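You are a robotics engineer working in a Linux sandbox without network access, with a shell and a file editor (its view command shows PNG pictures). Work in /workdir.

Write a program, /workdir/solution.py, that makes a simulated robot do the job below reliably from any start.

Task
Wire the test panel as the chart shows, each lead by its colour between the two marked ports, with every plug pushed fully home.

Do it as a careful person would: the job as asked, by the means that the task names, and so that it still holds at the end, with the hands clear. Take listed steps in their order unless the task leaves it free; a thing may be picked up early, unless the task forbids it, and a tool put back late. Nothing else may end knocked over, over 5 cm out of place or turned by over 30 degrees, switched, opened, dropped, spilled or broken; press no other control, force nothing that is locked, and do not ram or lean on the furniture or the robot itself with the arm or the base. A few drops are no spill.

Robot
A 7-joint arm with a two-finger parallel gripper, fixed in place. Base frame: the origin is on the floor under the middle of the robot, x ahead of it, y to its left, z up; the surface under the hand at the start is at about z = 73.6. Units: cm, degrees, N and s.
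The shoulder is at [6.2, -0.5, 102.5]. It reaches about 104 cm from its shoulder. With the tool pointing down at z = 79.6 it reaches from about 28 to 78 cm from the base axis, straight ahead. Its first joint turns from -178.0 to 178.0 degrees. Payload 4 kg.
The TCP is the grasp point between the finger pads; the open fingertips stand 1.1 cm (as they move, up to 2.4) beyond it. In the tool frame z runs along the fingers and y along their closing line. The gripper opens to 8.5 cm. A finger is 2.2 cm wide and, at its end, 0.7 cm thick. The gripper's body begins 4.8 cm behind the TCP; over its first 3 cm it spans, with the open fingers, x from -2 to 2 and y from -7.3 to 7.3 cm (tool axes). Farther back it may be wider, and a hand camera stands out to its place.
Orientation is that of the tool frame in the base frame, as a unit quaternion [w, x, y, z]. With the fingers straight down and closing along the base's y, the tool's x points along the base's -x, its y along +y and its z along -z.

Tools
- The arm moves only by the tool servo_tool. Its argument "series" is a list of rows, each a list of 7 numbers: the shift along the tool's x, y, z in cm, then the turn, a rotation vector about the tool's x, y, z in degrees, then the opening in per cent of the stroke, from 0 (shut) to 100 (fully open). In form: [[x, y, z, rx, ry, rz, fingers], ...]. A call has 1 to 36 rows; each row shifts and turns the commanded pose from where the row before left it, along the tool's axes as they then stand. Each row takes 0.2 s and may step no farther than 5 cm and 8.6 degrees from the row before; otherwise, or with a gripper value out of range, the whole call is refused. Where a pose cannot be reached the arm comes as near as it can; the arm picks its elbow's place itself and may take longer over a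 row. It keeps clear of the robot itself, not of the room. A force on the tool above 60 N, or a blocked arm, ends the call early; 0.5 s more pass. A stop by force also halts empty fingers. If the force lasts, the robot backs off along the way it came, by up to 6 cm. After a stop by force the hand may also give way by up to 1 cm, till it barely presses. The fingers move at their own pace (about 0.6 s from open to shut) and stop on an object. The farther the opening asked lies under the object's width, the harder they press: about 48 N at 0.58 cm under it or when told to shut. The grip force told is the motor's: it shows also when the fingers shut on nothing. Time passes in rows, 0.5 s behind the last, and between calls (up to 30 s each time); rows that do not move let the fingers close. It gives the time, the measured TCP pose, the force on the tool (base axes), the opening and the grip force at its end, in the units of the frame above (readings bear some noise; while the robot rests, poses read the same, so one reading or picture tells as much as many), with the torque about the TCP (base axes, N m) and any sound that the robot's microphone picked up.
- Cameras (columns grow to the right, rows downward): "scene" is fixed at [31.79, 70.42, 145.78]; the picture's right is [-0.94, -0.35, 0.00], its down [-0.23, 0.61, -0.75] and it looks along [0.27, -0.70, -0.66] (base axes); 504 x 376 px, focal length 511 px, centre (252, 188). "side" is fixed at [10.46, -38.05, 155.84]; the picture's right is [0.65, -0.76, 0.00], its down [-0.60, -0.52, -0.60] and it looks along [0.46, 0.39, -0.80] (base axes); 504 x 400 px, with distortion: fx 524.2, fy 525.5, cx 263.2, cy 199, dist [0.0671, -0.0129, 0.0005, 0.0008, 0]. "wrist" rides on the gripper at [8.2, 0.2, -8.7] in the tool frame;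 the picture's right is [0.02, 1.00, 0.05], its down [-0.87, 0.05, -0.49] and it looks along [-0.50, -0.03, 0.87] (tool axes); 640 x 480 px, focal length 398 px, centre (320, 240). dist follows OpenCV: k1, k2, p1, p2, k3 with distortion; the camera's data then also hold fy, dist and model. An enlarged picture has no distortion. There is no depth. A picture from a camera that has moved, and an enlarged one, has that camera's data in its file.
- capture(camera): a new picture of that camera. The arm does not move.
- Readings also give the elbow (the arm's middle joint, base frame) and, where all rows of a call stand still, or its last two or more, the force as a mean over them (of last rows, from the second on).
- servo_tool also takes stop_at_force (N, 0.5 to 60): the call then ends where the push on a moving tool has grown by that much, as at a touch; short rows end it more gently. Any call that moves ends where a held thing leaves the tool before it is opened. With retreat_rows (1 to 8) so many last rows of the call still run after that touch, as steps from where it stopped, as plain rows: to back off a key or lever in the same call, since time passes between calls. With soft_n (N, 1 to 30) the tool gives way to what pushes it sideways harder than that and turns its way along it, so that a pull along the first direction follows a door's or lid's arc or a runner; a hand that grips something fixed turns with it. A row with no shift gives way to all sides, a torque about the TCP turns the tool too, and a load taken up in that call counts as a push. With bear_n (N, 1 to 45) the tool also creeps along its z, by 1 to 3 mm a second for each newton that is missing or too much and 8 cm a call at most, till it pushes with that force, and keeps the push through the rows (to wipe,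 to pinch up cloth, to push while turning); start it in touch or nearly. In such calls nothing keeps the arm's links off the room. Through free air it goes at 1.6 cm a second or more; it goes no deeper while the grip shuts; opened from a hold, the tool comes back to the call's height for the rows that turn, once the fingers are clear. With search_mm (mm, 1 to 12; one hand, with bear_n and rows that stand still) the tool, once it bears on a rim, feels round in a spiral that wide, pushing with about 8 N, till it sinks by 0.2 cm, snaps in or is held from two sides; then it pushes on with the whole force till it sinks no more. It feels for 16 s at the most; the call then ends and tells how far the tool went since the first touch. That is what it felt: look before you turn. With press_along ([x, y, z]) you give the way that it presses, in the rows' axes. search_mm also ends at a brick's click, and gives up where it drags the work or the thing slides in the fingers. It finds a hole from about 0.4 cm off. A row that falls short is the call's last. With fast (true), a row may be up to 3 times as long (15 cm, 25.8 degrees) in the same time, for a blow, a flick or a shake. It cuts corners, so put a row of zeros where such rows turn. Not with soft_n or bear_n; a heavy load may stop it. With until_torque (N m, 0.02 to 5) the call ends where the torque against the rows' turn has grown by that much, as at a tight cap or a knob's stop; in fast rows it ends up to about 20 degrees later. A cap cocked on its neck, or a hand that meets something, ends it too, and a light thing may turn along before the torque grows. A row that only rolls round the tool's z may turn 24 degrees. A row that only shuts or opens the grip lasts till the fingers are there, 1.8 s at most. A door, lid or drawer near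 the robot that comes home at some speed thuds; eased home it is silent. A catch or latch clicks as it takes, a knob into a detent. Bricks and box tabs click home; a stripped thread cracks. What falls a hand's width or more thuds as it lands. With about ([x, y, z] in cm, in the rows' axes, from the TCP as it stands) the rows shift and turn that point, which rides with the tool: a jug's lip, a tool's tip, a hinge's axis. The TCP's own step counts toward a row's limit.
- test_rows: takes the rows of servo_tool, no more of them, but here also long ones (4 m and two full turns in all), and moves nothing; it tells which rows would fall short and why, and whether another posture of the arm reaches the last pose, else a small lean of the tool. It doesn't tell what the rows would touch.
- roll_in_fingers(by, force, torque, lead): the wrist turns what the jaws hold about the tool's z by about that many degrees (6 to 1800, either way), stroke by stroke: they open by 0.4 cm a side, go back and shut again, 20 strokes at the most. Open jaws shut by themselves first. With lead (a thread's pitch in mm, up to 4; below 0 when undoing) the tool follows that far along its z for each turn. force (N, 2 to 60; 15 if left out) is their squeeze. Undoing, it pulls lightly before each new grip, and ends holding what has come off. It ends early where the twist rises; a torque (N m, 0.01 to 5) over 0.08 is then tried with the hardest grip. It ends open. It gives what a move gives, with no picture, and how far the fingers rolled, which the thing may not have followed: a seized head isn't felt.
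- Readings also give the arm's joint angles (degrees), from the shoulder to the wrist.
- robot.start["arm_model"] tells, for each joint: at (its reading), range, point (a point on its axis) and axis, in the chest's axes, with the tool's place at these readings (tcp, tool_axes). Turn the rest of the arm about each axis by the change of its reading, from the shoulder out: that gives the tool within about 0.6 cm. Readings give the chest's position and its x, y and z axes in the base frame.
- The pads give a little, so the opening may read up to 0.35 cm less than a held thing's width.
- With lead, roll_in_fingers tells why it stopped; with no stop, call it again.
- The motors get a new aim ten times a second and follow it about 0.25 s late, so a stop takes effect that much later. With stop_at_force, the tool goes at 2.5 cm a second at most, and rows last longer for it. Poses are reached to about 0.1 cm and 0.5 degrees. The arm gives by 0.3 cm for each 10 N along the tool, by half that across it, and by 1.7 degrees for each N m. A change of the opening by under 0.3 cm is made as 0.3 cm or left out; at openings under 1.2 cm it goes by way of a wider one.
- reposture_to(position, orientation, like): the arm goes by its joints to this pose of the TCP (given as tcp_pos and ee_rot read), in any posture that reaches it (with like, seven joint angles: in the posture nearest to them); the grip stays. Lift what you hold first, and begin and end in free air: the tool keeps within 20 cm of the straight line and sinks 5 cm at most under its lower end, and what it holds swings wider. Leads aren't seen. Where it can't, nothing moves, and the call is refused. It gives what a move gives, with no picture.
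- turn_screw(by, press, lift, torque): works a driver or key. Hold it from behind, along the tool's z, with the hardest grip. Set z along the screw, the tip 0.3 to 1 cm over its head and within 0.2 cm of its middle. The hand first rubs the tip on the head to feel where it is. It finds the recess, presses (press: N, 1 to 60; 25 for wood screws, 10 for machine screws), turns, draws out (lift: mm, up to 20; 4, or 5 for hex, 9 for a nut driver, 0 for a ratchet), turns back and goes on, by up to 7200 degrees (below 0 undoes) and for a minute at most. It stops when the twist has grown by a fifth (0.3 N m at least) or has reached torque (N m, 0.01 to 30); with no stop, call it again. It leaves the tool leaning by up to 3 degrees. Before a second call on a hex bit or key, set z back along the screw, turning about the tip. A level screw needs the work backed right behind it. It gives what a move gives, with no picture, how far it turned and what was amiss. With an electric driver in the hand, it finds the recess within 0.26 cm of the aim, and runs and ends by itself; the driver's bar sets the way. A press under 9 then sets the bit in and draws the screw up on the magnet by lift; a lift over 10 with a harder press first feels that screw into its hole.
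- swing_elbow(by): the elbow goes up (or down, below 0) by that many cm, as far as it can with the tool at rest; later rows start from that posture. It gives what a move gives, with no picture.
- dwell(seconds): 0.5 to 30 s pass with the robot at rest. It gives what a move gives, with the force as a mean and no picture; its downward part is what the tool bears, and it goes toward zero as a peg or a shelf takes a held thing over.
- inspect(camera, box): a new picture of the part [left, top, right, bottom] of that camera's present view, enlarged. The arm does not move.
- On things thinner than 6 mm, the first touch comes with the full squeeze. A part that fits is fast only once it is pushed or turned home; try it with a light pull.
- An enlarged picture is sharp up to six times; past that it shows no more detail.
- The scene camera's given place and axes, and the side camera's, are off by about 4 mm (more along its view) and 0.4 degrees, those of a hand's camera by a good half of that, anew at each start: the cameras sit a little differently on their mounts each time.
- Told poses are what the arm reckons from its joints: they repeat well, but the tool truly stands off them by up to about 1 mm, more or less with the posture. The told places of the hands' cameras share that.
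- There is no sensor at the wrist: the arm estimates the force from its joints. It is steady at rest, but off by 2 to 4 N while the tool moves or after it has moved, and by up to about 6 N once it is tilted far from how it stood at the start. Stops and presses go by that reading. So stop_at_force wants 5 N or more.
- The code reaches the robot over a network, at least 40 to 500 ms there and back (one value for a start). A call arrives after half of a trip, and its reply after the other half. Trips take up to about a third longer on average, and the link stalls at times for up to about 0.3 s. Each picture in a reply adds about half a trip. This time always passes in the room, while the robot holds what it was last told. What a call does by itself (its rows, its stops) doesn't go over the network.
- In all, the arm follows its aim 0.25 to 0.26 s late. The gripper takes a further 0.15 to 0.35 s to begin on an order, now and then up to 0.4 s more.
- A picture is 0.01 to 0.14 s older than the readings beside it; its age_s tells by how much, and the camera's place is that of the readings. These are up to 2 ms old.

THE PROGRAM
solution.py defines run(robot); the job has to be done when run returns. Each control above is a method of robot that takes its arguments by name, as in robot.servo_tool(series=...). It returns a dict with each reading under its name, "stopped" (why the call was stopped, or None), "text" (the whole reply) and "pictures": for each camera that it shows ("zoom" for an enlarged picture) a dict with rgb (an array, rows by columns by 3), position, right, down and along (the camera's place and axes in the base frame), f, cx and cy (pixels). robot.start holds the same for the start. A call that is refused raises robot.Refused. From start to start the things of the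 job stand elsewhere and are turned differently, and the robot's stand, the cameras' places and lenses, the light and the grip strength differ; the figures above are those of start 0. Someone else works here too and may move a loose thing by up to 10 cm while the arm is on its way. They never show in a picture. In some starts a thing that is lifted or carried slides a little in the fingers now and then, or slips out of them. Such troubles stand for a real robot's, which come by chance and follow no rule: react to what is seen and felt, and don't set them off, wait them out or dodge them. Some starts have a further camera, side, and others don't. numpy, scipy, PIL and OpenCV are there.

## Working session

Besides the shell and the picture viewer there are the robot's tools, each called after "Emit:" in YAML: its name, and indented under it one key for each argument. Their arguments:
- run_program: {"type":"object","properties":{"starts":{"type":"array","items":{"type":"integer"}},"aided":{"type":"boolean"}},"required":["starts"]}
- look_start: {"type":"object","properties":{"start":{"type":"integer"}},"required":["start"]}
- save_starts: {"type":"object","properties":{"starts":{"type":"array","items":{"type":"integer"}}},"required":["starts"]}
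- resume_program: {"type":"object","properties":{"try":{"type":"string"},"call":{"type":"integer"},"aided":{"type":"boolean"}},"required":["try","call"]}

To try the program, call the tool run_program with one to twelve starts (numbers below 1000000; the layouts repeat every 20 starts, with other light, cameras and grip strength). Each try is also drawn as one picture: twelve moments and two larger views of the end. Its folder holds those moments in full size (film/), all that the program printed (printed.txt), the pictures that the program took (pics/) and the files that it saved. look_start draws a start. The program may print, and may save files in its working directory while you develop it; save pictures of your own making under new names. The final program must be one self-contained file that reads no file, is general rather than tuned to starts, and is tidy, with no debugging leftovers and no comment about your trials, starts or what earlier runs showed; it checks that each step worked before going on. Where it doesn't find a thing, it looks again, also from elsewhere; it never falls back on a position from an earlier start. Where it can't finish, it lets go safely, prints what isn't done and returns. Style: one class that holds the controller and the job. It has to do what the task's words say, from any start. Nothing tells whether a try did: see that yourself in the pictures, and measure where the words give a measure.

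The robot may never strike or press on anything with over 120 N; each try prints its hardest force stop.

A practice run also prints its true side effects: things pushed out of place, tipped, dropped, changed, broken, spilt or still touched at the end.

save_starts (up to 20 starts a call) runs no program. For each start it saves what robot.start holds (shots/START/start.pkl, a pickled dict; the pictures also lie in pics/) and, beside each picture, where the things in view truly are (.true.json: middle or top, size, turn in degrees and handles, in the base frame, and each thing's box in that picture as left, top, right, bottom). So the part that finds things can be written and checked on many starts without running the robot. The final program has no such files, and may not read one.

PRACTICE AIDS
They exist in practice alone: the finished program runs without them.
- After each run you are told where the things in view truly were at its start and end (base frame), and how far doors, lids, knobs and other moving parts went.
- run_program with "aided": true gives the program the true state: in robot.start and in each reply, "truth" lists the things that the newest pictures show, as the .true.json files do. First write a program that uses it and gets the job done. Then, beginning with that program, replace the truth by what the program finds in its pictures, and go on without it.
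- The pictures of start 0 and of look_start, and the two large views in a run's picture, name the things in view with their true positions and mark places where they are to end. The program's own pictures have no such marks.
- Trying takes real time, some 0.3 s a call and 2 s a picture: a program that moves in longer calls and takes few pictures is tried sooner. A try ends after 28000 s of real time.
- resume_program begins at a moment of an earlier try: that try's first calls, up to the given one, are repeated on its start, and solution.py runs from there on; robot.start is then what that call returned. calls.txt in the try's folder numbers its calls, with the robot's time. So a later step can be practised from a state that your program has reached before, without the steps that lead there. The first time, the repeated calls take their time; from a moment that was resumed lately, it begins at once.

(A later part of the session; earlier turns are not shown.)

```bash
cd /workdir && cat dev/g_plugin.py
```

```text
    # ------------------------------------------------------------------ the plug in the hand

    def holding(self):
        return abs(self.gap - 2 * BODY_RADIUS * self.scale) < 0.25

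    def held_outline(self, colour):
        """Points on those edges of a plug that show between the fingers, and the way the edges run there."""
        tip, pin = BODY_HALF + PIN_LENGTH[colour], PIN_RADIUS[colour]
        arcs = ((tip - 0.12, pin - 0.05, range(-50, 51, 25)), (BODY_HALF, 0.63, range(-60, 61, 12)),
                (-1.27, 0.625, (-135, -125, -115, 115, 125, 135)), (-1.31, 0.42, range(-60, 61, 30)),
                (TAIL, 0.28, (-130, -120, -40, 0, 40, 120, 130)))
        edges = [((t, radius * np.sin(angle), radius * np.cos(angle)), (0.0, np.cos(angle), -np.sin(angle)))
                 for t, radius, angles in arcs for angle in np.radians(angles)]
        for side in (-1, 1):
            edges += [((t, side * (0.28 + 0.14 * (t - TAIL)), 0.0), (1.0, side * 0.14, 0.0))
                      for t in np.linspace(-2.25, -1.7, 5)]
            edges += [((t, side * pin, 0.0), (1.0, 0.0, 0.0)) for t in np.arange(tip - 0.2, 2.0, -0.2)]
        return np.transpose(edges, (1, 0, 2)) * self.scale

    def held_scores(self, view, colour, holds, blur):
        """How well the picture's edges bear out each of these ways of holding the plug, from 0 to 1."""
        per_cm = view["f"] / np.linalg.norm(view["tcp"] - view["eye"])
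        logs = log_colour(view["rgb"], blur * per_cm)
        across, down = (np.gradient(logs, axis=axis) * blur * per_cm for axis in (1, 0))
        tensor = np.dstack([(across * across).sum(-1), (across * down).sum(-1), (down * down).sum(-1)])
        tensor /= tensor[..., :1] + tensor[..., 2:] + 0.12 ** 2
        points, runs = self.held_outline(colour)
        frames = view["tool"] @ np.diag([-1.0, 1.0, -1.0]) @ turn("y", -holds[:, 3:])
        placed = (view["tcp"] + holds[:, :3] @ view["tool"].T)[:, None] + points @ frames.transpose(0, 2, 1)
        pixels = project(view, placed)
        run = unit(project(view, placed + 0.01 * runs @ frames.transpose(0, 2, 1)) - pixels)
        weights = np.dstack([run[..., 1] ** 2, -2 * run[..., 0] * run[..., 1], run[..., 0] ** 2])
        return np.sqrt(np.abs((sample(tensor, pixels) * weights).sum(-1))).mean(1)

    def fit_held(self, view, colour, held, spread):
        """The hold that suits the picture best, about within the spread of the given one, and its score.

        A hold is the middle of the plug's body in the tool frame, then the rise of its pin against the tool.
        """
        random = np.random.default_rng(0)
        holds = held + spread * random.normal(size=(12000, 4))
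        for blur in (0.04, 0.03, 0.02, 0.015, 0.015):
            scores = self.held_scores(view, colour, holds, blur)
            order = np.argsort(0.01 * (((holds - held) / spread) ** 2).sum(1) - scores)
            best, score = holds[order[:60]], scores[order[0]]
            first, second, third = random.choice(best, (3, 2500))
            jitter = random.normal(size=first.shape) * blur * [0.5, 0.3, 0.5, 20.0]
            holds = np.r_[best, first + 0.5 * (second - third) + jitter]
        return best[0], score

    def check_held(self, view, colour, held):
        """The hold as the picture shows it, in case the plug has slid. None if no such plug shows."""
        steady, steady_score = self.fit_held(view, colour, held, np.array([0.08, 0.04, 0.04, 1.0]))
        slid, slid_score = self.fit_held(view, colour, held, np.array([0.6, 0.04, 0.35, 14.0]))
        print('  # fit', steady - held, round(steady_score, 2), slid - held, round(slid_score, 2))  # DBG
        if slid_score > steady_score + 0.05: print('SLID%d' % view['n'], (slid - held).round(1))  # DBG
        if max(steady_score, slid_score) < 0.33:
            print('NOHELD%d' % view['n'])  # DBG
            return None
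        return slid if slid_score > steady_score + 0.05 else steady

    def put_down(self):
        """Lays whatever the fingers hold on the table before the panel."""
        if self.opening == 0.0 and self.gap > 0.03:
            x, y, _ = self.to_panel(self.tcp)
            place = self.drawn_in(self.from_panel([min(x, -12.0), min(y, 18.0), 8.0]))
            self.move(self.tcp - turn("z", self.heading)[:, 0] * np.clip(x + 7.0, 0.0, 4.0), stop_at_force=15.0)
            self.move(place, self.attitude * [1, 0, 0], stop_at_force=TUG)
            self.move(self.tcp * [1, 1, 0] + UP * (self.origin[2] + 2.7), stop_at_force=7.0)
        self.let_go()

    # ------------------------------------------------------------------ plugging in

    def home_pose(self, index, held):
        """The hand's pose with the held plug fully home. The hand rolls about the plug to reach a far port."""
        body = self.from_panel([-BODY_HALF, PORT_Y[index], PORT_Z])
        side = np.sign(wrap(bearing(body - self.shoulder) - self.heading))
        for roll in range(0, 38, 2):
            attitude = np.array([self.heading, side * roll, -held[3]])
            place = body - tool_axes(attitude) @ held[:3]
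            if self.reach(place, attitude) < EASY_REACH + roll / 20:
                break
        return place, attitude

    def ready_pose(self, index, held, clearance):
        """The hand's pose with the pin's tip that far before the port."""
        home, attitude = self.home_pose(index, held)
        distance = PIN_LENGTH[self.wiring[index]] * self.scale + clearance
        return home - turn("z", self.heading)[:, 0] * distance, attitude

    def carry(self, index, held):
        """Lifts the plug over the other leads and lowers it before its port. Stops if the cord catches."""
        ready, attitude = self.ready_pose(index, held, 1.1)
        back = -turn("z", self.heading)[:, 0]
        level = UP * (self.origin[2] + 12.5)
        above = ready * [1, 1, 0] + level + back
        lifted = self.tcp * [1, 1, 0] + level + back * max(self.to_panel(self.tcp)[0] + 11.0, 0.0)
        trail = 13.0 if len(self.open_ports(self.wiring[index])) == 2 else 5.0  # keeps a loose end off the panel
        legs = [(self.tcp + UP * 2.5, self.attitude),
                (self.drawn_in(lifted + 2.5 * unit(above - lifted)), self.attitude * [1, 0, 0]),
                (self.drawn_in(above + trail * back), attitude * [1, 0, 0]), (above, attitude), (ready, attitude)]
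        return all(self.pull(*leg) and self.holding() for leg in legs) and np.linalg.norm(ready - self.tcp) < 1.0

    def take_aim(self, index, held):
        """Looks between the fingers at the plug and its port. Gives the hold; None if the plug can't go in so."""
        for _ in range(3):
            view = self.enlarge(self.tcp + self.axes @ (held[:3] - [1.1, 0.0, 0.0]), 10.0)
            seen = self.check_held(view, self.wiring[index], held)
            if seen is None or not self.hand_fits(*self.home_pose(index, seen), self.gap, 0.05):
                print('UNFIT')  # DBG
                return None
            print('held', self.wiring[index], view['n'], seen, self.true_error(self.held_pose(seen), self.wiring[index]))  # DBG
            moved, held = np.abs(seen - held) @ [1.0, 0.0, 1.0, 0.05] > 0.5, seen
            if not moved:
                break
            self.move(*self.ready_pose(index, held, 1.1), step=0.5, stop_at_force=TUG)
        rings = [ring[5:-5, 5:-5] for ring in self.port_patterns(view)]
        marks = self.find_marks(dict(view, gap=WIDE_OPEN), rings, (PORT_Y[index], PORT_Z), 0.45, 0.5)
        print('  # port', index, [(m['place'] - (PORT_Y[index], PORT_Z), m['score']) for m in marks])  # DBG
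        if not marks:  # the port may be hidden: then its last measured place has to do
            in_picture = project(view, self.port(index) + 0.85 * UP)[1] < len(view["rgb"]) - 1
            print(('NOPORT%d' if in_picture else 'BLIND%d') % view['n'])  # DBG
            return held if index == self.last_port_seen or not in_picture else None
        self.fit_panel([(view, (0.0, PORT_Y[index], PORT_Z), marks[0]["pixel"])], [0.2, 0.2, 0.01, 0.0, 0.0, 0.0])
        return held

    def twist_strokes(self, index, held):
        """Steps that turn the plug to and fro about its axis, within the arm's reach and clear of the next port."""
        home, attitude = self.home_pose(index, held)
        body = home + tool_axes(attitude) @ held[:3]
        rolled = {roll: attitude + [0.0, roll, 0.0] for roll in range(-24, 25)}
        free = [0] + [roll for roll, leant in rolled.items()
                      if abs(leant[1]) < 40.0 and self.reach(body - tool_axes(leant) @ held[:3], leant) < FULL_REACH]
        low = max(min(free), min(-12, max(free) - 24))
        high = min(max(free), low + 24)
        strokes = np.diff([0, high, low, high, low, 0])
        counts = np.abs(strokes) // 5 + 1
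        return np.repeat(strokes / counts, counts)

    def press(self, index, held):
        """Twists the plug in until it snaps home. False if its pin is not in the port.

        A straight push would have to be hard enough to shove the loose panel away.
        """
        home, _ = self.home_pose(index, held)
        inward, strokes = turn("z", self.heading)[:, 0], self.twist_strokes(index, held)
        pin_length = PIN_LENGTH[self.wiring[index]] * self.scale
        short, push, stalled = (home - self.tcp) @ inward, -self.force @ inward, False
        missed = False
        for cycle in range(20):
            seated = self.snapped or (short < 0.1 and stalled)
            feed = np.clip((7.0 + 0.5 * cycle - push) / 20.0, 0.1 * seated, 0.25 if short > 0.65 else 0.18)
            if not self.hand_fits(self.tcp + feed * inward - 1.5 * UP, self.attitude, self.gap, -0.1):
                print('NEAR')  # DBG
                break
            axis = inward @ self.axes
            self.servo([*(np.r_[feed / len(strokes) * axis, stroke * axis] for stroke in strokes), *np.zeros((2, 6))],
                       about=held[:3].tolist())
            before, short, push = short, (home - self.tcp) @ inward, -self.force @ inward
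            stalled = push > 9.0 and before - short < 0.03
            print('  push', self.wiring[index], index, np.r_[(self.tcp - home) @ turn('z', self.heading), (self.force @ turn('z', self.heading))[1:], len(strokes)], round(push, 1), self.snapped)  # DBG
            astray = np.linalg.norm(home - self.tcp - short * inward) > 0.5
            missed = not self.snapped and (astray or not self.holding() or (short > pin_length - 0.35 and push > 7.5))
            if seated or missed or short < -0.5:
                break
        self.move(self.tcp - inward * (np.clip(push / 20.0, 0.0, 1.5) + 0.6 * missed), step=0.3)
        return not missed

    def insert(self, index, held):
        """Feeds the pin into the port, a little higher or lower if it catches, and pushes the plug home."""
        self.snapped = False
        for offset in (0.0, -0.15, 0.15, -0.3, 0.3):
            start, attitude = self.ready_pose(index, held, 0.4)
            start += offset * tool_axes(attitude)[:, 2]
            self.move(start, attitude, step=0.5)
            self.settle(start, attitude, 0.08)
            stroke = PIN_LENGTH[self.wiring[index]] * self.scale + 0.2
            self.move(self.tcp + turn("z", self.heading)[:, 0] * stroke, step=0.15, stop_at_force=6.0)
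            if not self.holding():
                return False
            if self.press(index, held):
                return True
        return False

    def plug_in(self, plug, grip):
        index = min(self.open_ports(plug["colour"]), key=lambda port: abs(PORT_Y[port]))
        if not self.close_on(grip):
            return False
        held = np.r_[(plug["pose"][:3] - self.tcp) @ self.axes * [1, 0, 1], plug["pose"][4] - self.attitude[2]]
        held = self.take_aim(index, held) if self.carry(index, held) else None
        if held is not None and self.insert(index, held):
            self.let_go()
        else:
            print('FAIL', self.gap, self.stopped)  # DBG
            self.put_down()
        self.check_port(index)
        return index in self.plugged

    def measure_gap(self, index, view):
        """How far the plug in that port stands out from fully home, in cm; None if no plug shows there."""
        fits = [self.fit_plug(np.r_[self.from_panel([-BODY_HALF - out, PORT_Y[index], PORT_Z]), self.heading, 0.0],
                              [view], self.wiring[index], [0.5, 0.5, 0.01, 4.0, 0.5]) for out in (0.0, 0.5, 1.0)]
        pose, support = max(fits, key=lambda fit: fit[1])
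        x, y, _ = self.to_panel(pose[:3])
        print('gap', index, self.wiring[index], round(-(x + BODY_HALF) * self.scale, 3), round(support, 2), y - PORT_Y[index], self.true_error(pose, self.wiring[index]))  # DBG
        return -(x + BODY_HALF) * self.scale if support > 0.4 and abs(y - PORT_Y[index]) < 0.3 else None

    def gap_at_port(self, index):
        """Looks at a port for its plug's gap; also from the side if neither a plug nor the empty port shows."""
        view = self.look_at(self.port(index), (self.heading, 0.0, 12.0), 22.0)
        if not self.track_panel(view) and self.find_panel_again():
            view = self.look_at(self.port(index), (self.heading, 0.0, 12.0), 22.0)
        self.last_port_seen = index
        gap = self.measure_gap(index, view)
        if gap is None and not self.find_marks(view, self.port_patterns(view), (PORT_Y[index], PORT_Z), 0.5, 0.65):
            aslant = (self.heading + 60.0 * np.sign(PORT_Y[index]), 0.0, 0.0)
            gap = self.measure_gap(index, self.look_at(self.port(index), aslant, 22.0))
        return gap

    def reseat(self, index, gap):
        """Takes a plug that stands out of its port by its rear end and pushes it on."""
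        held = np.array([-0.9, 0.0, 1.75, -10.0])
        home, attitude = self.home_pose(index, held)
        self.snapped = False
        if self.close_on({"place": home - gap * turn("z", self.heading)[:, 0], "attitude": attitude, "opening": 2.8,
                          "width": 2 * BODY_RADIUS * self.scale, "point": self.port(index)}):
            self.press(index, held)
            self.let_go()

    def check_port(self, index):
        """Looks whether a plug sits in the port, and pushes it on if it is not fully home."""
        gap = self.gap_at_port(index)
        for _ in range(2):
            if gap is not None and gap > HOME_GAP:
                self.reseat(index, gap)
                gap = self.gap_at_port(index)
        self.plugged.pop(index, None)
        if gap is not None:
            self.plugged[index] = gap

    # ------------------------------------------------------------------ the job

    def open_ports(self, colour):
        return [index for index, wanted in enumerate(self.wiring) if wanted == colour and index not in self.plugged]

    def under_loop(self, plug, colour):
        """Whether the plug lies where the lead of that colour hangs once it is plugged in."""
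        left, right = PORT_Y[np.array(self.wiring) == colour]
        x, y, _ = self.to_panel(plug["pose"][:3])
        return right - 2.0 < y < left + 2.0 and x > -10.0 - 0.5 * (left - right)

    def lies_under_another(self, colour, plugs, tables):
        """Whether another cord cuts this lead in two in any of the pictures."""
        ends = np.array([plug["pose"][:3] for plug in plugs if plug["colour"] == colour])
        for table in tables:
            lead = cv2.morphologyEx(table[colour] + 1 - table["seen"], cv2.MORPH_CLOSE, disc(1))
            pieces = ndimage.maximum_filter(ndimage.label(lead > 0.5, np.ones((3, 3)))[0], 7).astype(np.float32)
            if len(set(sample(pieces, np.round(self.map_cells(table, ends)))) - {0}) > 1:
                return True
        return False

    def leads_in_turn(self):
        """The lead that is half plugged in, unless it gives trouble; else all that are left."""
        left = [colour for colour in COLOURS if self.open_ports(colour) and self.setbacks[colour] <= MAX_SETBACKS]
        return [colour for colour in left if len(self.open_ports(colour)) == 1 and self.setbacks[colour] < 4] or left

    def next_plug(self, colours):
        """The loose plug of these colours that is easiest to take and least likely to cause a tangle."""
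        plugs, tables = self.scan_table(colours)

        def effort(plug):
            colour, grip = plug["colour"], self.working_grip(plug)
            costs = [grip["cost"] if grip else 1.5, 1.5, *(0.7 + other["cost"] for other in self.carrying_grips(plug))]
            return (0.5 * min(costs) + 3.0 * max(0.85 - plug["support"], 0.0)
                    + 0.2 * COLOURS.index(colour) + 0.4 * max(self.setbacks[colour] - 2, 0)
                    + 1.0 * self.lies_under_another(colour, plugs, tables[:2])
                    + 1.2 * sum(self.under_loop(other, colour) for other in plugs if other["colour"] != colour)
                    + 0.6 * any(self.under_loop(plug, done) for done in COLOURS if not self.open_ports(done)))

        print('efforts', [round(effort(p), 2) for p in plugs])  # DBG
        return min(plugs, key=effort, default=None)

    def work_on(self, plug):
        """Plugs it in, or first lays it where the fingers can get at it. False if there is no way to take it."""
        colour, grip = plug["colour"], self.working_grip(plug)
        if not grip or grip["cost"] > 0.55 + 0.35 * self.shifts[colour]:
            other = self.shifting_grip(plug)
            if min(option["cost"] if option else np.inf for option in (grip, other)) > 0.7:
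                middle = plug["pose"][:3] + 10.0 * unit(self.from_panel([-20.0, 0.0, BODY_RADIUS]) - plug["pose"][:3])
                view = self.look_at(middle, (self.heading, 0.0, -12.0), 29.0)
                wider = dict(plug, table=self.table_map(view, middle, (22.0, 22.0), 0.07))
                better = self.shifting_grip(wider)
                if better and (not other or better["cost"] < other["cost"]):
                    plug, other = wider, better
            if other and (not grip or other["cost"] + 0.1 + 0.2 * self.shifts[colour] < grip["cost"]):
                self.shift_plug(plug, other)
                self.shifts[colour] += 1
                return True
        if grip:
            self.shifts[colour] = 0 if self.plug_in(plug, grip) else -1
        return grip is not None

    def take_next_step(self):
        """Brings one plug into its port, or nearer to being taken."""
        count, colours = len(self.plugged), self.leads_in_turn()
        sighted = self.next_plug(colours)
        plug = sighted and self.examine(sighted)
        if sighted:
            colours = [sighted["colour"]]
        if not (plug and self.work_on(plug)):
            if sighted:
                self.failed_grips.append((sighted["pose"][:3], 1.5))
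            for index in [index for index in self.plugged if self.wiring[index] in colours]:
                self.check_port(index)
                self.draw_out(index)
        for colour in colours:
            self.setbacks[colour] = 0 if len(self.plugged) > count else self.setbacks[colour] + (1 if sighted else 2)

    def wire_panel(self):
        for _ in range(MAX_ROUNDS):
            print('=== round', _, sorted(self.plugged), 'call', self.robot.calls)  # DBG
            if _ > 34: break  # DBG
            self.take_next_step()
            if not self.leads_in_turn():
                for index in range(len(PORT_Y)):
                    self.check_port(index)
                if not self.leads_in_turn():
                    return

    def run(self):
        try:
            if not self.find_panel():
                print("Not done: the test panel was not found.")
            elif not self.read_chart():
                print("Not done: the chart could not be read.")
            else:
                self.wire_panel()
            self.look_at(self.from_panel([-8, 0, 0]), (self.heading, 0, 10), 42)  # DBG
            self.take_posture()
        except self.robot.Refused as refusal:
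            print(f"Stopped, as the robot refused a move: {refusal}")
            self.put_down()
        print('END', sorted(self.plugged))  # DBG
        for index, colour in enumerate(self.wiring):
            if self.plugged.get(index, np.inf) > HOME_GAP:
                print(f"Not done: no {colour} plug is fully home in port {index + 1} from the left.")
```

```bash
cd /workdir && cat dev/f_grip.py
```

```text
    # ------------------------------------------------------------------ taking a plug

    def hand_fits(self, place, attitude, opening, margin=0.35):
        """Whether the arm reaches that pose with the gripper and its camera clear of the panel."""
        tip, half = finger_reach(opening), opening / 2
        section = np.array([(1.1, half + 0.7, tip), (1.1, half + 1.4, 1.0), (1.9, half + 3.2, -2.4), (2.0, 6.6, -6.2)])
        edge = np.concatenate([np.linspace(low, high, 6) for low, high in zip(section, section[1:])])
        camera = self.camera_place + list(itertools.product((-2.5, 2.5), (-2.5, 2.5), (2.0,)))
        hull = np.concatenate([edge * [end, side, 1] for end in (-1, 1) for side in (-1, 1)] + [camera])
        x, y, z = self.to_panel(place + hull @ tool_axes(attitude).T).T
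        top = np.where((np.abs(y) < 10.5) | (x > 3.5), 8.6, 7.1) + margin
        touches = (x + margin > np.where(z < 2.0, -0.25, 0.0)) & (x < 12.5) & (np.abs(y) < 30.5) & (z < top)
        return not touches.any() and NEAR_REACH < self.reach(place, attitude) < FULL_REACH

    def plan_grips(self, table, things, point, heading, rise, radius, cost):
        """Ways to set the fingers down either side of a round thing, each with a cost for what is in their way."""
        axes = turn("z", heading)
        across = np.arange(0.0, 2.2, 0.06)
        grid = np.stack(np.meshgrid(np.arange(-1.2, 1.21, 0.06), radius + across, [0.0]), -1)[:, :, 0]
        plays, costs = [], []
        for side in (1, -1):
            area = sample(things, self.map_cells(table, point + grid * [1, side, 1] @ axes.T), 0.15).sum(1) * 0.06 ** 2
            options = {play: bias + 2.0 * area[np.abs(across - play - 0.35) < 0.45].sum()
                       + area[across < play - 0.1].sum() for play, bias in ((0.5, 0.0), (0.25, 0.08), (1.0, 0.05))}
            plays.append(min(options, key=options.get))
            costs.append(min(options.values()))
        attitude = np.array([self.wrist_heading(heading, point), 0.0, np.clip(rise, -20.0, 20.0)])
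        lowest = self.origin[2] + 0.08 + 1.1 * abs(np.sin(np.radians(attitude[2])))
        depth = np.clip(point[2] - lowest, 0.1, 0.8)
        place = point + axes[:, 1] * (plays[0] - plays[1]) / 2 - tool_axes(attitude)[:, 2] * (2.4 - depth)
        opening = 2 * radius + sum(plays)
        cost += sum(costs) + 0.7 * sum(np.linalg.norm(point - failed) < near for failed, near in self.failed_grips)
        between = point + np.mgrid[-1:1:9j, -radius:radius:5j, 0:0:1j].reshape(3, -1).T @ axes.T
        cost += 1.2 * sample(table["tether"], self.map_cells(table, between)).max()
        grip = {"place": place, "attitude": attitude, "opening": opening, "cost": cost, "point": point,
                "width": 2 * radius}
        return [grip] if self.hand_fits(place, attitude, opening) else []

    def plug_grips(self, plug, spots, flip=0.0, lean=0.0):
        """Grips on a plug, at spots given as (distance along it, radius there, cost)."""
        pose, things, burden = plug["pose"], self.clutter(plug["table"], plug), 1.0 * self.covered(plug)
        return [grip for along, radius, cost in spots for grip in self.plan_grips(
            plug["table"], things, pose[:3] + along * self.scale * plug_axis(pose), pose[3] + flip,
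            pose[4] * np.cos(np.radians(flip)) + lean, radius * self.scale, cost + burden)]

    def working_grip(self, plug):
        """The best grip from which the plug can be pushed home with the hand clear of the panel, if there is one."""
        spots = [(along, BODY_RADIUS, cost) for along, cost in ((-1.0, 0.0), (-0.75, 0.08), (-1.25, 0.15))]
        return min(self.plug_grips(plug, spots, lean=4.5), key=lambda grip: grip["cost"], default=None)

    def cord_grips(self, plug):
        """Grips on the cord behind a plug."""
        table, view, grips = plug["table"], plug["table"]["view"], []
        cord = self.trace_cord(table, plug, 18.0)
        cord[:, 2] = table["corner"][2]
        for index in range(2, len(cord) - 2):
            things = self.clutter(table, plug, cord[max(index - 4, 0):index + 5])
            point = on_plane(view, project(view, cord[index, :3]), self.origin + 0.2 * UP, UP)
            cost = 0.2 + 0.02 * index + 0.15 * max(self.shifts[plug["colour"]], 0)
            for flip in (0.0, 180.0):
                grips += self.plan_grips(table, things, point, cord[index, 3] + flip, 0.0, 0.3, cost)
        return grips

    def carrying_grips(self, plug):
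        """Grips anywhere on a plug's body or on its pin, either way round."""
        spots = [(along, BODY_RADIUS, 0.0) for along in (-1.6, -0.8, 0.0, 0.8, 1.6)]
        spots += [(BODY_HALF + beyond / self.scale, 0.25, cost) for beyond, cost in ((1.35, 0.3), (1.7, 0.4))
                  if beyond < PIN_LENGTH[plug["colour"]] + 0.45]
        return self.plug_grips(plug, spots) + self.plug_grips(plug, spots, 180.0)

    def crosses_loop(self, table, point, shifts):
        """Whether each of these shifts from the point leads across the loop of a lead that is plugged in."""
        loops = sum((table[colour] for colour in COLOURS if not self.open_ports(colour)), 0.0 * table["seen"])
        return (sample(loops, self.map_cells(table, np.linspace(point, point + shifts, 100))) > 0.8).any(0)

    def shifting_grip(self, plug, by_cord_only=False):
        """The best grip of any kind to lay the plug somewhere else, outside the other leads' loops if possible."""
        grips = self.cord_grips(plug) + ([] if by_cord_only else self.carrying_grips(plug))
        for grip in grips:
            grip["cost"] += 0.6 * self.crosses_loop(plug["table"], grip["point"], -14.0 * turn("z", self.heading)[:, 0])
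        return min(grips, key=lambda grip: grip["cost"] + abs(grip["attitude"][0] - self.attitude[0]) / 2000,
                   default=None)

    def close_on(self, grip):
        """Sets the fingers down and shuts them. False, with the hand raised again, if they hold something else."""
        place, attitude = grip["place"], grip["attitude"]
        self.opening = grip["opening"]
        up = turn("ZX", attitude[:2]) @ UP
        if self.move(place + up * 7.0, attitude, via=[(place + up * 9.5, attitude)], step=2.5):
            if self.move(place + up * 1.7, attitude, stop_at_force=9.0):
                self.settle(place + up * 1.7, attitude, 0.12)
                self.move(place, attitude, step=0.3, stop_at_force=7.0)
        short = self.tcp[2] - place[2]
        print('grip', {'cost': 0, **grip}, 'short', short)  # DBG
        if short < 0.42:
            if self.stopped:
                self.move(self.tcp + 0.08 * UP)
            self.set_fingers(0.0)
            if self.gap > 0.03 and abs(self.gap - grip["width"]) < (0.2 if grip["width"] > 1.0 else 0.6):
                return True
        self.failed_grips.append((grip["point"], 0.7))
        self.let_go(grip["opening"])
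        return False

    def pull(self, place, attitude, step=1.5, force=TUG):
        """Moves with a lead in the hand. If its cord catches, gives it slack and tries once more, gently."""
        start = self.tcp
        for pace, limit in ((step, force), (0.3, 5.0)):
            if self.move(place, attitude, step=pace, stop_at_force=limit):
                return True
            print('CAUGHT')  # DBG
            if self.gap < 0.03:
                break
            self.move(self.tcp + (start - self.tcp) * 6.0 / max(np.linalg.norm(start - self.tcp), 6.0), step=1.0)
        return False

    def let_go(self, opening=2.5):
        """Opens the fingers a little, draws them back along themselves, and sheds any cord by opening them wide."""
        self.set_fingers(max(opening, self.gap + 0.4))
        self.move(self.tcp - self.axes[:, 2] * 3.0, step=1.0)
        inward = unit((self.shoulder - self.tcp) * [1, 1, 0]) * (self.reach(self.tcp, self.attitude) > 60.0)
        rise = max(self.origin[2] + SAFE_HEIGHT - self.tcp[2], 1.0)
        self.move(self.tcp + UP * rise + inward * 2.0, step=2.5, stop_at_force=TUG)
        self.set_fingers(WIDE_OPEN)

    def free_shift(self, plug, grip):
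        """A shift to a bare piece of table, across as little as may be, that does not stretch a half-plugged lead."""
        table, place = plug["table"], plug["pose"][:3]
        things = self.clutter(table, plug, self.trace_cord(table, plug, 18.0))
        room = cv2.distanceTransform(np.uint8(things < 0.2), cv2.DIST_L2, 3) * table["cell"]
        room = np.minimum(room, 4.5) * (0.6 + 0.4 * table["seen"])
        shifts = np.array([turn("z", angle)[:, 0] * length for angle in range(0, 360, 15) for length in range(5, 14)])
        spots = place + shifts
        costs = 0.12 * np.linalg.norm(shifts, axis=1) - sample(room, self.map_cells(table, spots))
        ways = np.linspace(place + 0.3 * shifts, spots, 40)
        costs += 1.0 * (sample(things, self.map_cells(table, ways)) > 0.2).any(0)
        costs += 2.0 * self.crosses_loop(table, grip["point"], shifts)
        for ends in (spots, grip["point"] + shifts):
            x = self.to_panel(ends)[:, 0]
            costs += 0.5 * (np.maximum(x + 13.0, 0.0) + np.maximum(-32.0 - x, 0.0))
        costs += [50.0 * (not self.hand_fits(grip["place"] + shift, grip["attitude"], 2.5)) for shift in shifts]
        if np.linalg.norm(grip["point"] - place) > 3.0:  # a cord can only pull
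            costs += 6.0 * np.maximum(0.6 - unit(shifts) @ unit(grip["point"] - place), 0.0)
        for index in self.plugged:
            if self.wiring[index] == plug["colour"]:
                anchor = self.from_panel([-5.0, PORT_Y[index], 0.0])
                length = np.ptp(PORT_Y[np.array(self.wiring) == plug["colour"]]) + 9.0
                for end in (place, grip["point"]):
                    allowed = max(np.linalg.norm(end - anchor) - 1.0, length - np.linalg.norm(end - place))
                    costs += 2.0 * np.maximum(np.linalg.norm(end + shifts - anchor, axis=1) - allowed, 0.0)
        return shifts[costs.argmin()]

    def shift_plug(self, plug, grip):
        """Lays a plug that is hard to get at on a bare piece of table."""
        shift = self.free_shift(plug, grip)
        print('shift', (shift @ turn('z', self.heading))[:2].round(), round(np.linalg.norm(grip['point'] - plug['pose'][:3])), 'covered' * self.covered(plug), 'OVER' * int(self.crosses_loop(plug['table'], grip['point'], shift)))  # DBG
        if self.close_on(grip):
            over = self.crosses_loop(plug["table"], grip["point"], shift)
            lifted = self.tcp + UP * (10.0 if over else 6.0)
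            way = (lifted + (0.0 if over else 0.2) * shift, lifted + shift)
            if not all(self.pull(place, self.attitude, step=0.3, force=7.0) for place in way):
                print('TUG')  # DBG
                self.failed_grips.append((grip["point"], 1.5))
                self.snags[plug["colour"]].append(grip["point"])
            self.move(self.tcp * [1, 1, 0] + UP * (self.origin[2] + 2.7), stop_at_force=7.0)
            self.let_go()

    def draw_out(self, index):
        """Follows the cord from a port to where it goes out of sight, and draws its hidden end into the open."""
        middle = self.from_panel([-15.0, PORT_Y[index], 0.0])
        view = self.look_at(middle, (self.heading, 0.0, -13.0), 42.0)
        table = self.table_map(view, middle, (30.0, 35.0), 0.08)
        plug = self.seated_plug(table, index)
        cord = self.trace_cord(table, plug, 50.0)
        print('DRAW', len(cord))  # DBG
        if len(cord) > 24:
            heading = cord[-1, 3] + 180.0
            plug.update(pose=np.r_[cord[-1, :3] - TAIL * turn("z", heading)[:, 0], heading, 0.0], seated=False)
            grip = self.shifting_grip(plug, by_cord_only=True)
            if grip:
                self.shift_plug(plug, grip)
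```

```bash
cd /workdir && cat dev/e_plugs.py
```

```text
    # ------------------------------------------------------------------ seeing the leads

    @staticmethod
    def clear_of_fingers(view):
        """A mask that is 0 where the gripper hides the picture."""
        mask = np.ones(view["rgb"].shape[:2], np.float32)
        inner, tip = view["gap"] / 2 - 0.1, finger_reach(view["gap"]) + 0.15
        pad = [(1.2, inner, tip), (1.2, inner + 1.2, tip), (1.2, inner, tip - 4.5), (1.4, inner + 2.0, tip - 4.5)]
        link = [(1.9, inner, tip - 4.5), (1.9, inner + 3.2, tip - 4.0), (2.2, 7.5, -6.0), (2.2, inner, -6.0)]
        for section, side in itertools.product((pad, link), (-1, 1)):
            corners = np.array([(end * x, side * y, z) for x, y, z in section for end in (-1, 1)])
            pixels = project(view, view["tcp"] + corners @ view["tool"].T)
            cv2.fillConvexPoly(mask, cv2.convexHull(np.clip(pixels, -2e4, 2e4).astype(np.int32)), 0.0)
        return mask

    def table_map(self, view, middle, extent, cell):
        """The table as from straight above, and how much each cell of it looks like each lead."""
        xs, ys = (np.arange(-half, half, cell) for half in extent)
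        axes = turn("z", self.heading)[:, :2]
        corner = np.r_[middle[:2], self.origin[2] + BODY_RADIUS * self.scale] + axes @ [xs[0], ys[0]]
        cells = corner + np.dstack(np.meshgrid(xs - xs[0], ys - ys[0])) @ axes.T
        pixels, local = project(view, cells), self.to_panel(cells)
        seen = sample(self.clear_of_fingers(view), pixels) > 0.99
        seen &= (local[..., 0] < -0.7) | (np.abs(local[..., 1]) > 34.0)
        logs = np.log(sample(view["rgb"].astype(np.float32), pixels) + 8.0)
        logs = (logs - (np.median(logs[seen], axis=0) if seen.any() else 0.0)) * seen[..., None]
        logs = cv2.GaussianBlur(logs, (0, 0), 0.6)
        light = logs.mean(-1)
        ground = cv2.medianBlur(np.clip(light * 80 + 160, 0, 255).astype(np.uint8), 2 * int(2.8 / cell) + 1)
        light = light - (ground.astype(np.float32) - 160) / 80
        red = ramp(logs[..., 0] - logs[..., 1], 0.2, 0.55)
        blue = ramp(logs[..., 2] - logs[..., 0], 0.2, 0.55)
        grey = 1.0 - np.maximum(red, blue)
        table = {"corner": corner, "axes": axes, "cell": cell, "view": view, "seen": seen.astype(np.float32),
                 "red": red, "blue": blue,
                 "white": ramp(light, 0.12, 0.32) * grey, "black": ramp(-light, 0.22, 0.52) * grey}
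        self.mark_tethers(table)
        return table

    def seated_plug(self, table, index):
        """The plug in that port, where it appears on the map."""
        view, body = table["view"], self.from_panel([-BODY_HALF, PORT_Y[index], PORT_Z])
        pose = np.r_[on_plane(view, project(view, body), table["corner"], UP), self.heading, 0.0]
        return {"pose": pose, "colour": self.wiring[index], "table": table, "seated": True}

    def mark_tethers(self, table):
        """Marks the stretch of each half-plugged lead that is too near its port to be pulled on."""
        table["tether"] = np.zeros_like(table["seen"])
        for index in self.plugged:
            if self.open_ports(self.wiring[index]):
                plug = self.seated_plug(table, index)
                cord = self.trace_cord(table, plug, 16.0)[:, :3]
                if len(cord) and np.linalg.norm(cord[0] - plug["pose"][:3]) < 6.0:
                    cv2.polylines(table["tether"], [np.int32(np.round(self.map_cells(table, cord)))], False, 1.0,
                                  int(0.7 / table["cell"]))

    @staticmethod
    def map_cells(table, points):
        return (points - table["corner"]) @ table["axes"] / table["cell"]

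    def outline(self, pose, eye):
        """Points on a plug's outline as seen from the eye, and the outline's outward directions there.

        A pose is the middle of the body, then the heading and the rise of the pin, in degrees.
        """
        axis = plug_axis(pose)
        towards = unit(eye - pose[:3])
        side = unit(np.cross(axis, towards))
        facing = np.cross(side, axis) * np.sign(-towards @ axis)
        profile = [(t, BODY_RADIUS) for t in np.linspace(-1.05, 1.15, 8)]
        profile += [(t, 0.41 + 0.135 * (t + BODY_HALF)) for t in (-1.65, -1.83, -2.0, -2.18)]
        profile += [(t, 0.2) for t in (-2.6, -2.9)]
        points = [t * axis + sign * radius * side for t, radius in profile for sign in (-1, 1)]
        runs = [sign * axis for _ in profile for sign in (-1, 1)]
        for end, shares in ((1, (-0.8, -0.65, -0.5, 0.5, 0.65, 0.8)), (-1, (-0.82, 0.82))):
            for share in shares:
                depth = np.sqrt(1 - share ** 2)
                points.append(end * BODY_HALF * axis + BODY_RADIUS * (share * side + end * depth * facing))
                runs.append(share * facing - end * depth * side)
        return pose[:3] + self.scale * np.array(points), np.array(runs)

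    def outline_edges(self, pose, view, colour, slack):
        """For each point of the outline: the nearby edge in the picture, its normal, and its contrast."""
        points, runs = self.outline(pose, view["eye"])
        pixels = project(view, points)
        normals = unit(project(view, points + 0.01 * runs) - pixels)[:, ::-1] * [-1, 1]
        per_cm = view["f"] / np.linalg.norm(pose[:3] - view["eye"])
        step = max(0.5, per_cm / 70)
        count = int(max(slack * per_cm, 1.5) / step)
        offsets = np.arange(-count - 3, count + 4) * step
        strip = sample(view["rgb"], pixels[:, None] + offsets[:, None] * normals[:, None]).astype(float)
        level = ndimage.gaussian_filter1d(strip @ CONTRAST[colour], 1.0, axis=1)
        drop = (level[:, :-4] - level[:, 4:]) / (strip.mean((1, 2))[:, None] + 15.0)
        offsets = offsets[2:-2]
        best = 1 + (drop * (1 - 0.5 * (offsets / offsets[-1]) ** 2))[:, 1:-1].argmax(1)
        before, at, after = (drop[np.arange(len(best)), best + k] for k in (-1, 0, 1))
        fine = np.clip(0.5 * (before - after) / np.minimum(before - 2 * at + after, -1e-6), -1, 1)
        return pixels + (offsets[best] + step * fine)[:, None] * normals, normals, ramp(at, 0.04, 0.2), per_cm

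    def fit_plug(self, pose, views, colour, spread, slacks=(0.4, 0.25, 0.12)):
        """Fits a plug to its edges, within the spread of the given pose. Gives the share of the outline found."""
        first, values = np.r_[pose, 0.0], np.r_[pose, 0.0]
        spread = np.r_[spread, 0.03]
        for slack in slacks:
            edges = [self.outline_edges(values, view, colour, slack) for view in views]
            weights = np.concatenate([edge[2] for edge in edges])

            def misses(trial):
                return np.concatenate([
                    (((project(view, self.outline(trial, view["eye"])[0]) - pixels) * normals).sum(1) / per_cm
                     + trial[5]) / (0.01 + 0.3 / per_cm)
                    for view, (pixels, normals, _, per_cm) in zip(views, edges)])

            errors, shift = misses(values), np.zeros(6)
            slopes = np.column_stack([(misses(values + 1e-3 * row) - errors) / 1e-3 for row in np.eye(6)])
            for softness in (4.0, 2.0, 1.0, 1.0):
                trust = weights / (1 + ((errors + slopes @ shift) / softness) ** 2)
                shift = np.linalg.solve(slopes.T * trust @ slopes + np.diag(spread ** -2.0),
                                        (first - values) / spread ** 2 - slopes.T * trust @ errors)
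            values = values + shift
        return values[:5], float(np.mean(weights * ramp(np.abs(misses(values)), 3.0, 1.5)))

    def find_plugs(self, table, colour, floor=0.55):
        """The plugs of that colour that lie on the map, the surest first."""
        cell = 0.17
        solid = table[colour]
        if colour == "black":  # its gloss leaves a light stripe along the body
            solid = cv2.morphologyEx(solid, cv2.MORPH_CLOSE, disc(0.3 / table["cell"]))
        look = cv2.resize(solid, None, fx=table["cell"] / cell, fy=table["cell"] / cell, interpolation=cv2.INTER_AREA)
        ys, xs = np.mgrid[-22:23, -22:23] * cell / self.scale
        angles, scores = np.arange(0, 360, 10), []
        for angle in np.radians(angles):
            t, r = xs * np.cos(angle) + ys * np.sin(angle), np.abs(ys * np.cos(angle) - xs * np.sin(angle))
            parts = ((0.8, (np.abs(t) < 1.25) & (r < 0.6)), (0.2, (np.abs(t + 2.2) < 0.9) & (r < 0.22)),
                     (-0.4, (np.abs(t) < 1.3) & (np.abs(r - 1.0) < 0.25)),
                     (-0.2, (np.abs(t - 1.75) < 0.35) & (np.abs(r - 0.5) < 0.25)),
                     (-0.2, (np.abs(t + 1.9) < 0.45) & (np.abs(r - 0.7) < 0.22)))
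            kernel = sum(weight * part / part.sum() for weight, part in parts)
            scores.append(cv2.filter2D(look, -1, kernel.astype(np.float32)))
        scores = np.array(scores)
        found = []
        for row, column in peaks(scores.max(0), 0.42, 7)[:7]:
            place = table["corner"] + table["axes"] @ ((np.array([column, row]) + 0.5) * cell - table["cell"] / 2)
            for flip in (0, 180):
                guess = np.r_[place, self.heading + angles[scores[:, row, column].argmax()] + flip, 0.0]
                pose, support = self.fit_plug(guess, [table["view"]], colour, [1.0, 1.0, 0.03, 20.0, 1.0])
                body = pose[:3] + np.mgrid[-1:1:7j, -0.45:0.45:5j, 0:0:1j].reshape(3, -1).T @ turn("z", pose[3]).T
                filled = sample(solid, self.map_cells(table, body)).mean()
                ends = pose[:3] + np.linspace([1.6, -1.6], [3.4, -3.4], 10)[..., None] * plug_axis(pose)
                at_pin, at_cord = sample(solid, self.map_cells(table, ends)).mean(0)
                support *= ramp(filled, 0.3, 0.7) * (1.0 - 0.5 * ramp(at_pin - at_cord, -0.25, 0.25))
                found.append({"pose": pose, "colour": colour, "support": support})
        return self.distinct([plug for plug in found if plug["support"] > floor])

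    def trace_cord(self, table, plug, length):
        """Follows the cord away from a plug, under other cords too: points and their headings towards the plug."""
        own = table[plug["colour"]]
        middle = cv2.GaussianBlur(own, (0, 0), 0.15 / table["cell"])
        covered = np.max([table[colour] for colour in COLOURS], axis=0)
        merit = np.max([np.minimum(middle, 0.6 + 0.15 * middle), 0.5 * covered, 0.72 * (1 - table["seen"])], axis=0)
        weight = 1.0 - (0.0 if plug.get("seated") else 0.25) * table["tether"]
        for snag in self.snags[plug["colour"]]:  # what would not follow a pull is likely to come from the port
            cell = [round(at) for at in self.map_cells(table, snag)]
            cv2.circle(weight, cell, int(1.2 / table["cell"]), 2.0 if plug.get("seated") else 0.0, -1)
        merit *= weight
        step, bends = 0.5, np.array([-32.0, -22.0, -14.0, -8.0, -3.0, 0.0, 3.0, 8.0, 14.0, 22.0, 32.0])
        tail = plug["pose"][:3] + plug_axis(plug["pose"]) * TAIL * self.scale
        paths, scores = np.r_[tail, plug["pose"][3]][None, None], np.zeros(1)
        for _ in range(int(length / step)):
            headings = paths[:, -1, 3:] + bends
            ahead = np.dstack([np.cos(np.radians(headings)), np.sin(np.radians(headings)), 0 * headings])
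            points = paths[:, -1:, :3] - step * ahead
            gains = sample(merit, self.map_cells(table, points), 0.72) - (bends / 50.0) ** 2
            totals = (scores[:, None] + gains).ravel()
            ends, order = np.dstack([points, headings]).reshape(-1, 4), np.argsort(-totals)
            unlike = np.unique(np.round(ends[order] / [0.15, 0.15, 1.0, 10.0]), axis=0, return_index=True)[1]
            best = order[np.sort(unlike)[:200]]
            paths, scores = np.concatenate([paths[best // len(bends)], ends[best, None]], axis=1), totals[best]
        cells = self.map_cells(table, paths[0, :, :3])
        lost = np.cumsum(sample(covered, cells) < 0.3) > 2
        return paths[0][~lost & (sample(own, cells) > 0.5)]

    def clutter(self, table, plug=None, cord=()):
        """What lies on the map besides that plug and that piece of its cord, weighted by how high it may be."""
        black = cv2.morphologyEx(table["black"], cv2.MORPH_OPEN, disc(0.13 / table["cell"]))
        things = ramp(np.max([table["red"], table["blue"], table["white"], black], axis=0), 0.5, 0.9)
        if plug:
            tip = BODY_HALF + PIN_LENGTH[plug["colour"]]
            profile = ((tip + 0.2, 0.5), (1.5, 0.5), (1.5, 0.85), (-1.5, 0.85), (-1.5, 0.65), (TAIL - 0.4, 0.45))
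            rim = [(t, side * radius, 0.0) for side in (1, -1) for t, radius in profile[::side]]
            rim = plug["pose"][:3] + self.scale * np.array(rim) @ turn("ZY", plug["pose"][3:5] * [1, -1]).T
            rim = on_plane(table["view"], project(table["view"], rim), table["corner"], UP)
            cv2.fillPoly(things, [np.int32(np.round(self.map_cells(table, rim)))], 0.0)
        if len(cord):
            cv2.polylines(things, [np.int32(np.round(self.map_cells(table, cord[:, :3])))], False, 0.0,
                          int(0.85 / table["cell"]))
        thick = cv2.morphologyEx(things, cv2.MORPH_CLOSE, disc(0.2 / table["cell"]))
        thick = cv2.morphologyEx(thick, cv2.MORPH_OPEN, disc(0.4 / table["cell"]))
        raised = sum(table[colour] for colour in {self.wiring[index] for index in self.plugged}) > 0.5
        return np.max([1.5 * thick, np.where(raised, 1.0, 0.45) * things, 0.15 * (1.0 - table["seen"])], axis=0)

    def covered(self, plug):
        """Whether a cord lies on the plug, which breaks the even shading along its body or its tail."""
        view, pose = plug["table"]["view"], plug["pose"]
        for first, last, radius, limit in ((-1.0, 1.0, 0.35, 0.42), (TAIL, -1.0, 0.12, 0.63)):
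            core = np.mgrid[first:last:0.05, -radius:radius:7j, 0:0:1j][..., 0].transpose(1, 2, 0)
            core = pose[:3] + self.scale * core @ turn("ZY", pose[3:5] * [1, -1]).T
            logs = np.log(sample(view["rgb"], project(view, core)) + 15.0)
            if np.ptp(ndimage.uniform_filter1d(logs, 4, axis=0), axis=0).max(-1).mean() > limit:
                return True
        return False

    def scan_table(self, colours):
        """Looks over the table, from one place after another, until the loose plugs of these colours are seen."""
        spots = [(x, y, pitch) for y in (-10.0, 8.0, -26.0, 22.0) for x, pitch in ((-17.0, -13.0), (-7.0, -5.0))]
        spots += [(-34.0, y, -13.0) for y in (-12.0, 14.0, -36.0)] + [(-14.0, y, -13.0) for y in (-42.0, 38.0)]
        missing = {colour: len(self.open_ports(colour)) for colour in colours}
        plugs, tables = [], []
        for x, y, pitch in spots:
            view = self.look_at(self.from_panel([x, y, 0.0]), (self.heading, 0.0, pitch), 38.0)
            if not tables and len(self.sight_marks(view, 0.5)) < 2 and self.find_panel_again():
                view = self.look_at(self.from_panel([x, y, 0.0]), (self.heading, 0.0, pitch), 38.0)
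            table = self.table_map(view, self.from_panel([x - 4.0, y, 0.0]), (24.0, 35.0), 0.1)
            tables.append(table)
            plugs += [dict(plug, table=table) for colour in colours for plug in self.find_plugs(table, colour)]
            plugs = self.distinct([plug for plug in plugs if not self.in_a_port(plug, plug["table"]["view"])])
            sure = [plug["colour"] for plug in plugs if plug["support"] > 0.75]
            complete = all(sure.count(colour) >= missing[colour] for colour in colours)
            if sure and len(tables) >= (min(len(colours), 2) if complete else 5):
                break
        print('scan', [(p['colour'], self.to_panel(p['pose'][:3])[:2].round(1), round(p['pose'][3]), round(p['support'], 2)) for p in plugs])  # DBG
        return [plug for colour in colours
                for plug in [plug for plug in plugs if plug["colour"] == colour][:missing[colour]]], tables

    @staticmethod
    def distinct(plugs):
        kept = []
        for plug in sorted(plugs, key=lambda plug: -plug["support"]):
            if not any(other["colour"] == plug["colour"] and same_plug(other["pose"], plug["pose"]) for other in kept):
                kept.append(plug)
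        return kept

    def in_a_port(self, plug, view):
        """Whether a plug taken to lie on the table is one that sits in a port."""
        x, y, _ = self.to_panel(on_plane(view, project(view, plug["pose"][:3]), self.port(0), UP))
        return any(np.hypot(x + BODY_HALF, y - PORT_Y[index]) < 1.5 for index in self.plugged)

    def examine(self, plug):
        """Measures a plug from close by, from the side and from above. None if it is not there."""
        place, colour = plug["pose"][:3], plug["colour"]
        heading = self.wrist_heading(plug["pose"][3], place)
        above, attitude = self.viewpoint(place, (heading, 0.0, -12.0), 23.0)
        sideways = turn("z", heading)[:, 1] * 10.0
        aside = min(above + sideways, above - sideways, key=lambda spot: abs(self.reach(spot, attitude) - 48.0))
        self.travel(aside, attitude)
        views = [self.look()]
        self.move(above, attitude)
        views.append(self.look())
        table = self.table_map(views[1], place, (18.0, 18.0), 0.06)
        found = [other for other in self.find_plugs(table, colour, 0.35)
                 if np.linalg.norm(other["pose"][:3] - place) < 3.0 and not self.in_a_port(other, views[1])]
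        for other in sorted(found, key=lambda other: np.linalg.norm(other["pose"][:3] - place) - 3 * other["support"]):
            sight = views[1]["eye"] - other["pose"][:3]
            fits = [self.fit_plug(other["pose"] + np.r_[sight * lift / sight[2], 0.0, 0.0], views, colour,
                                  [0.5, 0.5, 0.4, 8.0, 10.0], (0.35, 0.2, 0.1, 0.1)) for lift in (0.0, 0.6, 1.3, 2.2)]
            pose, support = max(fits, key=lambda fit: fit[1])
            resting = self.origin[2] + self.scale * (BODY_RADIUS + 1.15 * abs(np.sin(np.radians(pose[4]))))
            if pose[2] < resting + 0.25:
                pose[:3] += sight * (resting - pose[2]) / sight[2]
            print('examine', colour, pose, support, 'height', pose[2] - self.origin[2] - BODY_RADIUS * self.scale, self.true_error(pose, colour))  # DBG
            if support > 0.55:
                return {"pose": pose, "colour": colour, "support": support, "table": table}
        return None
```

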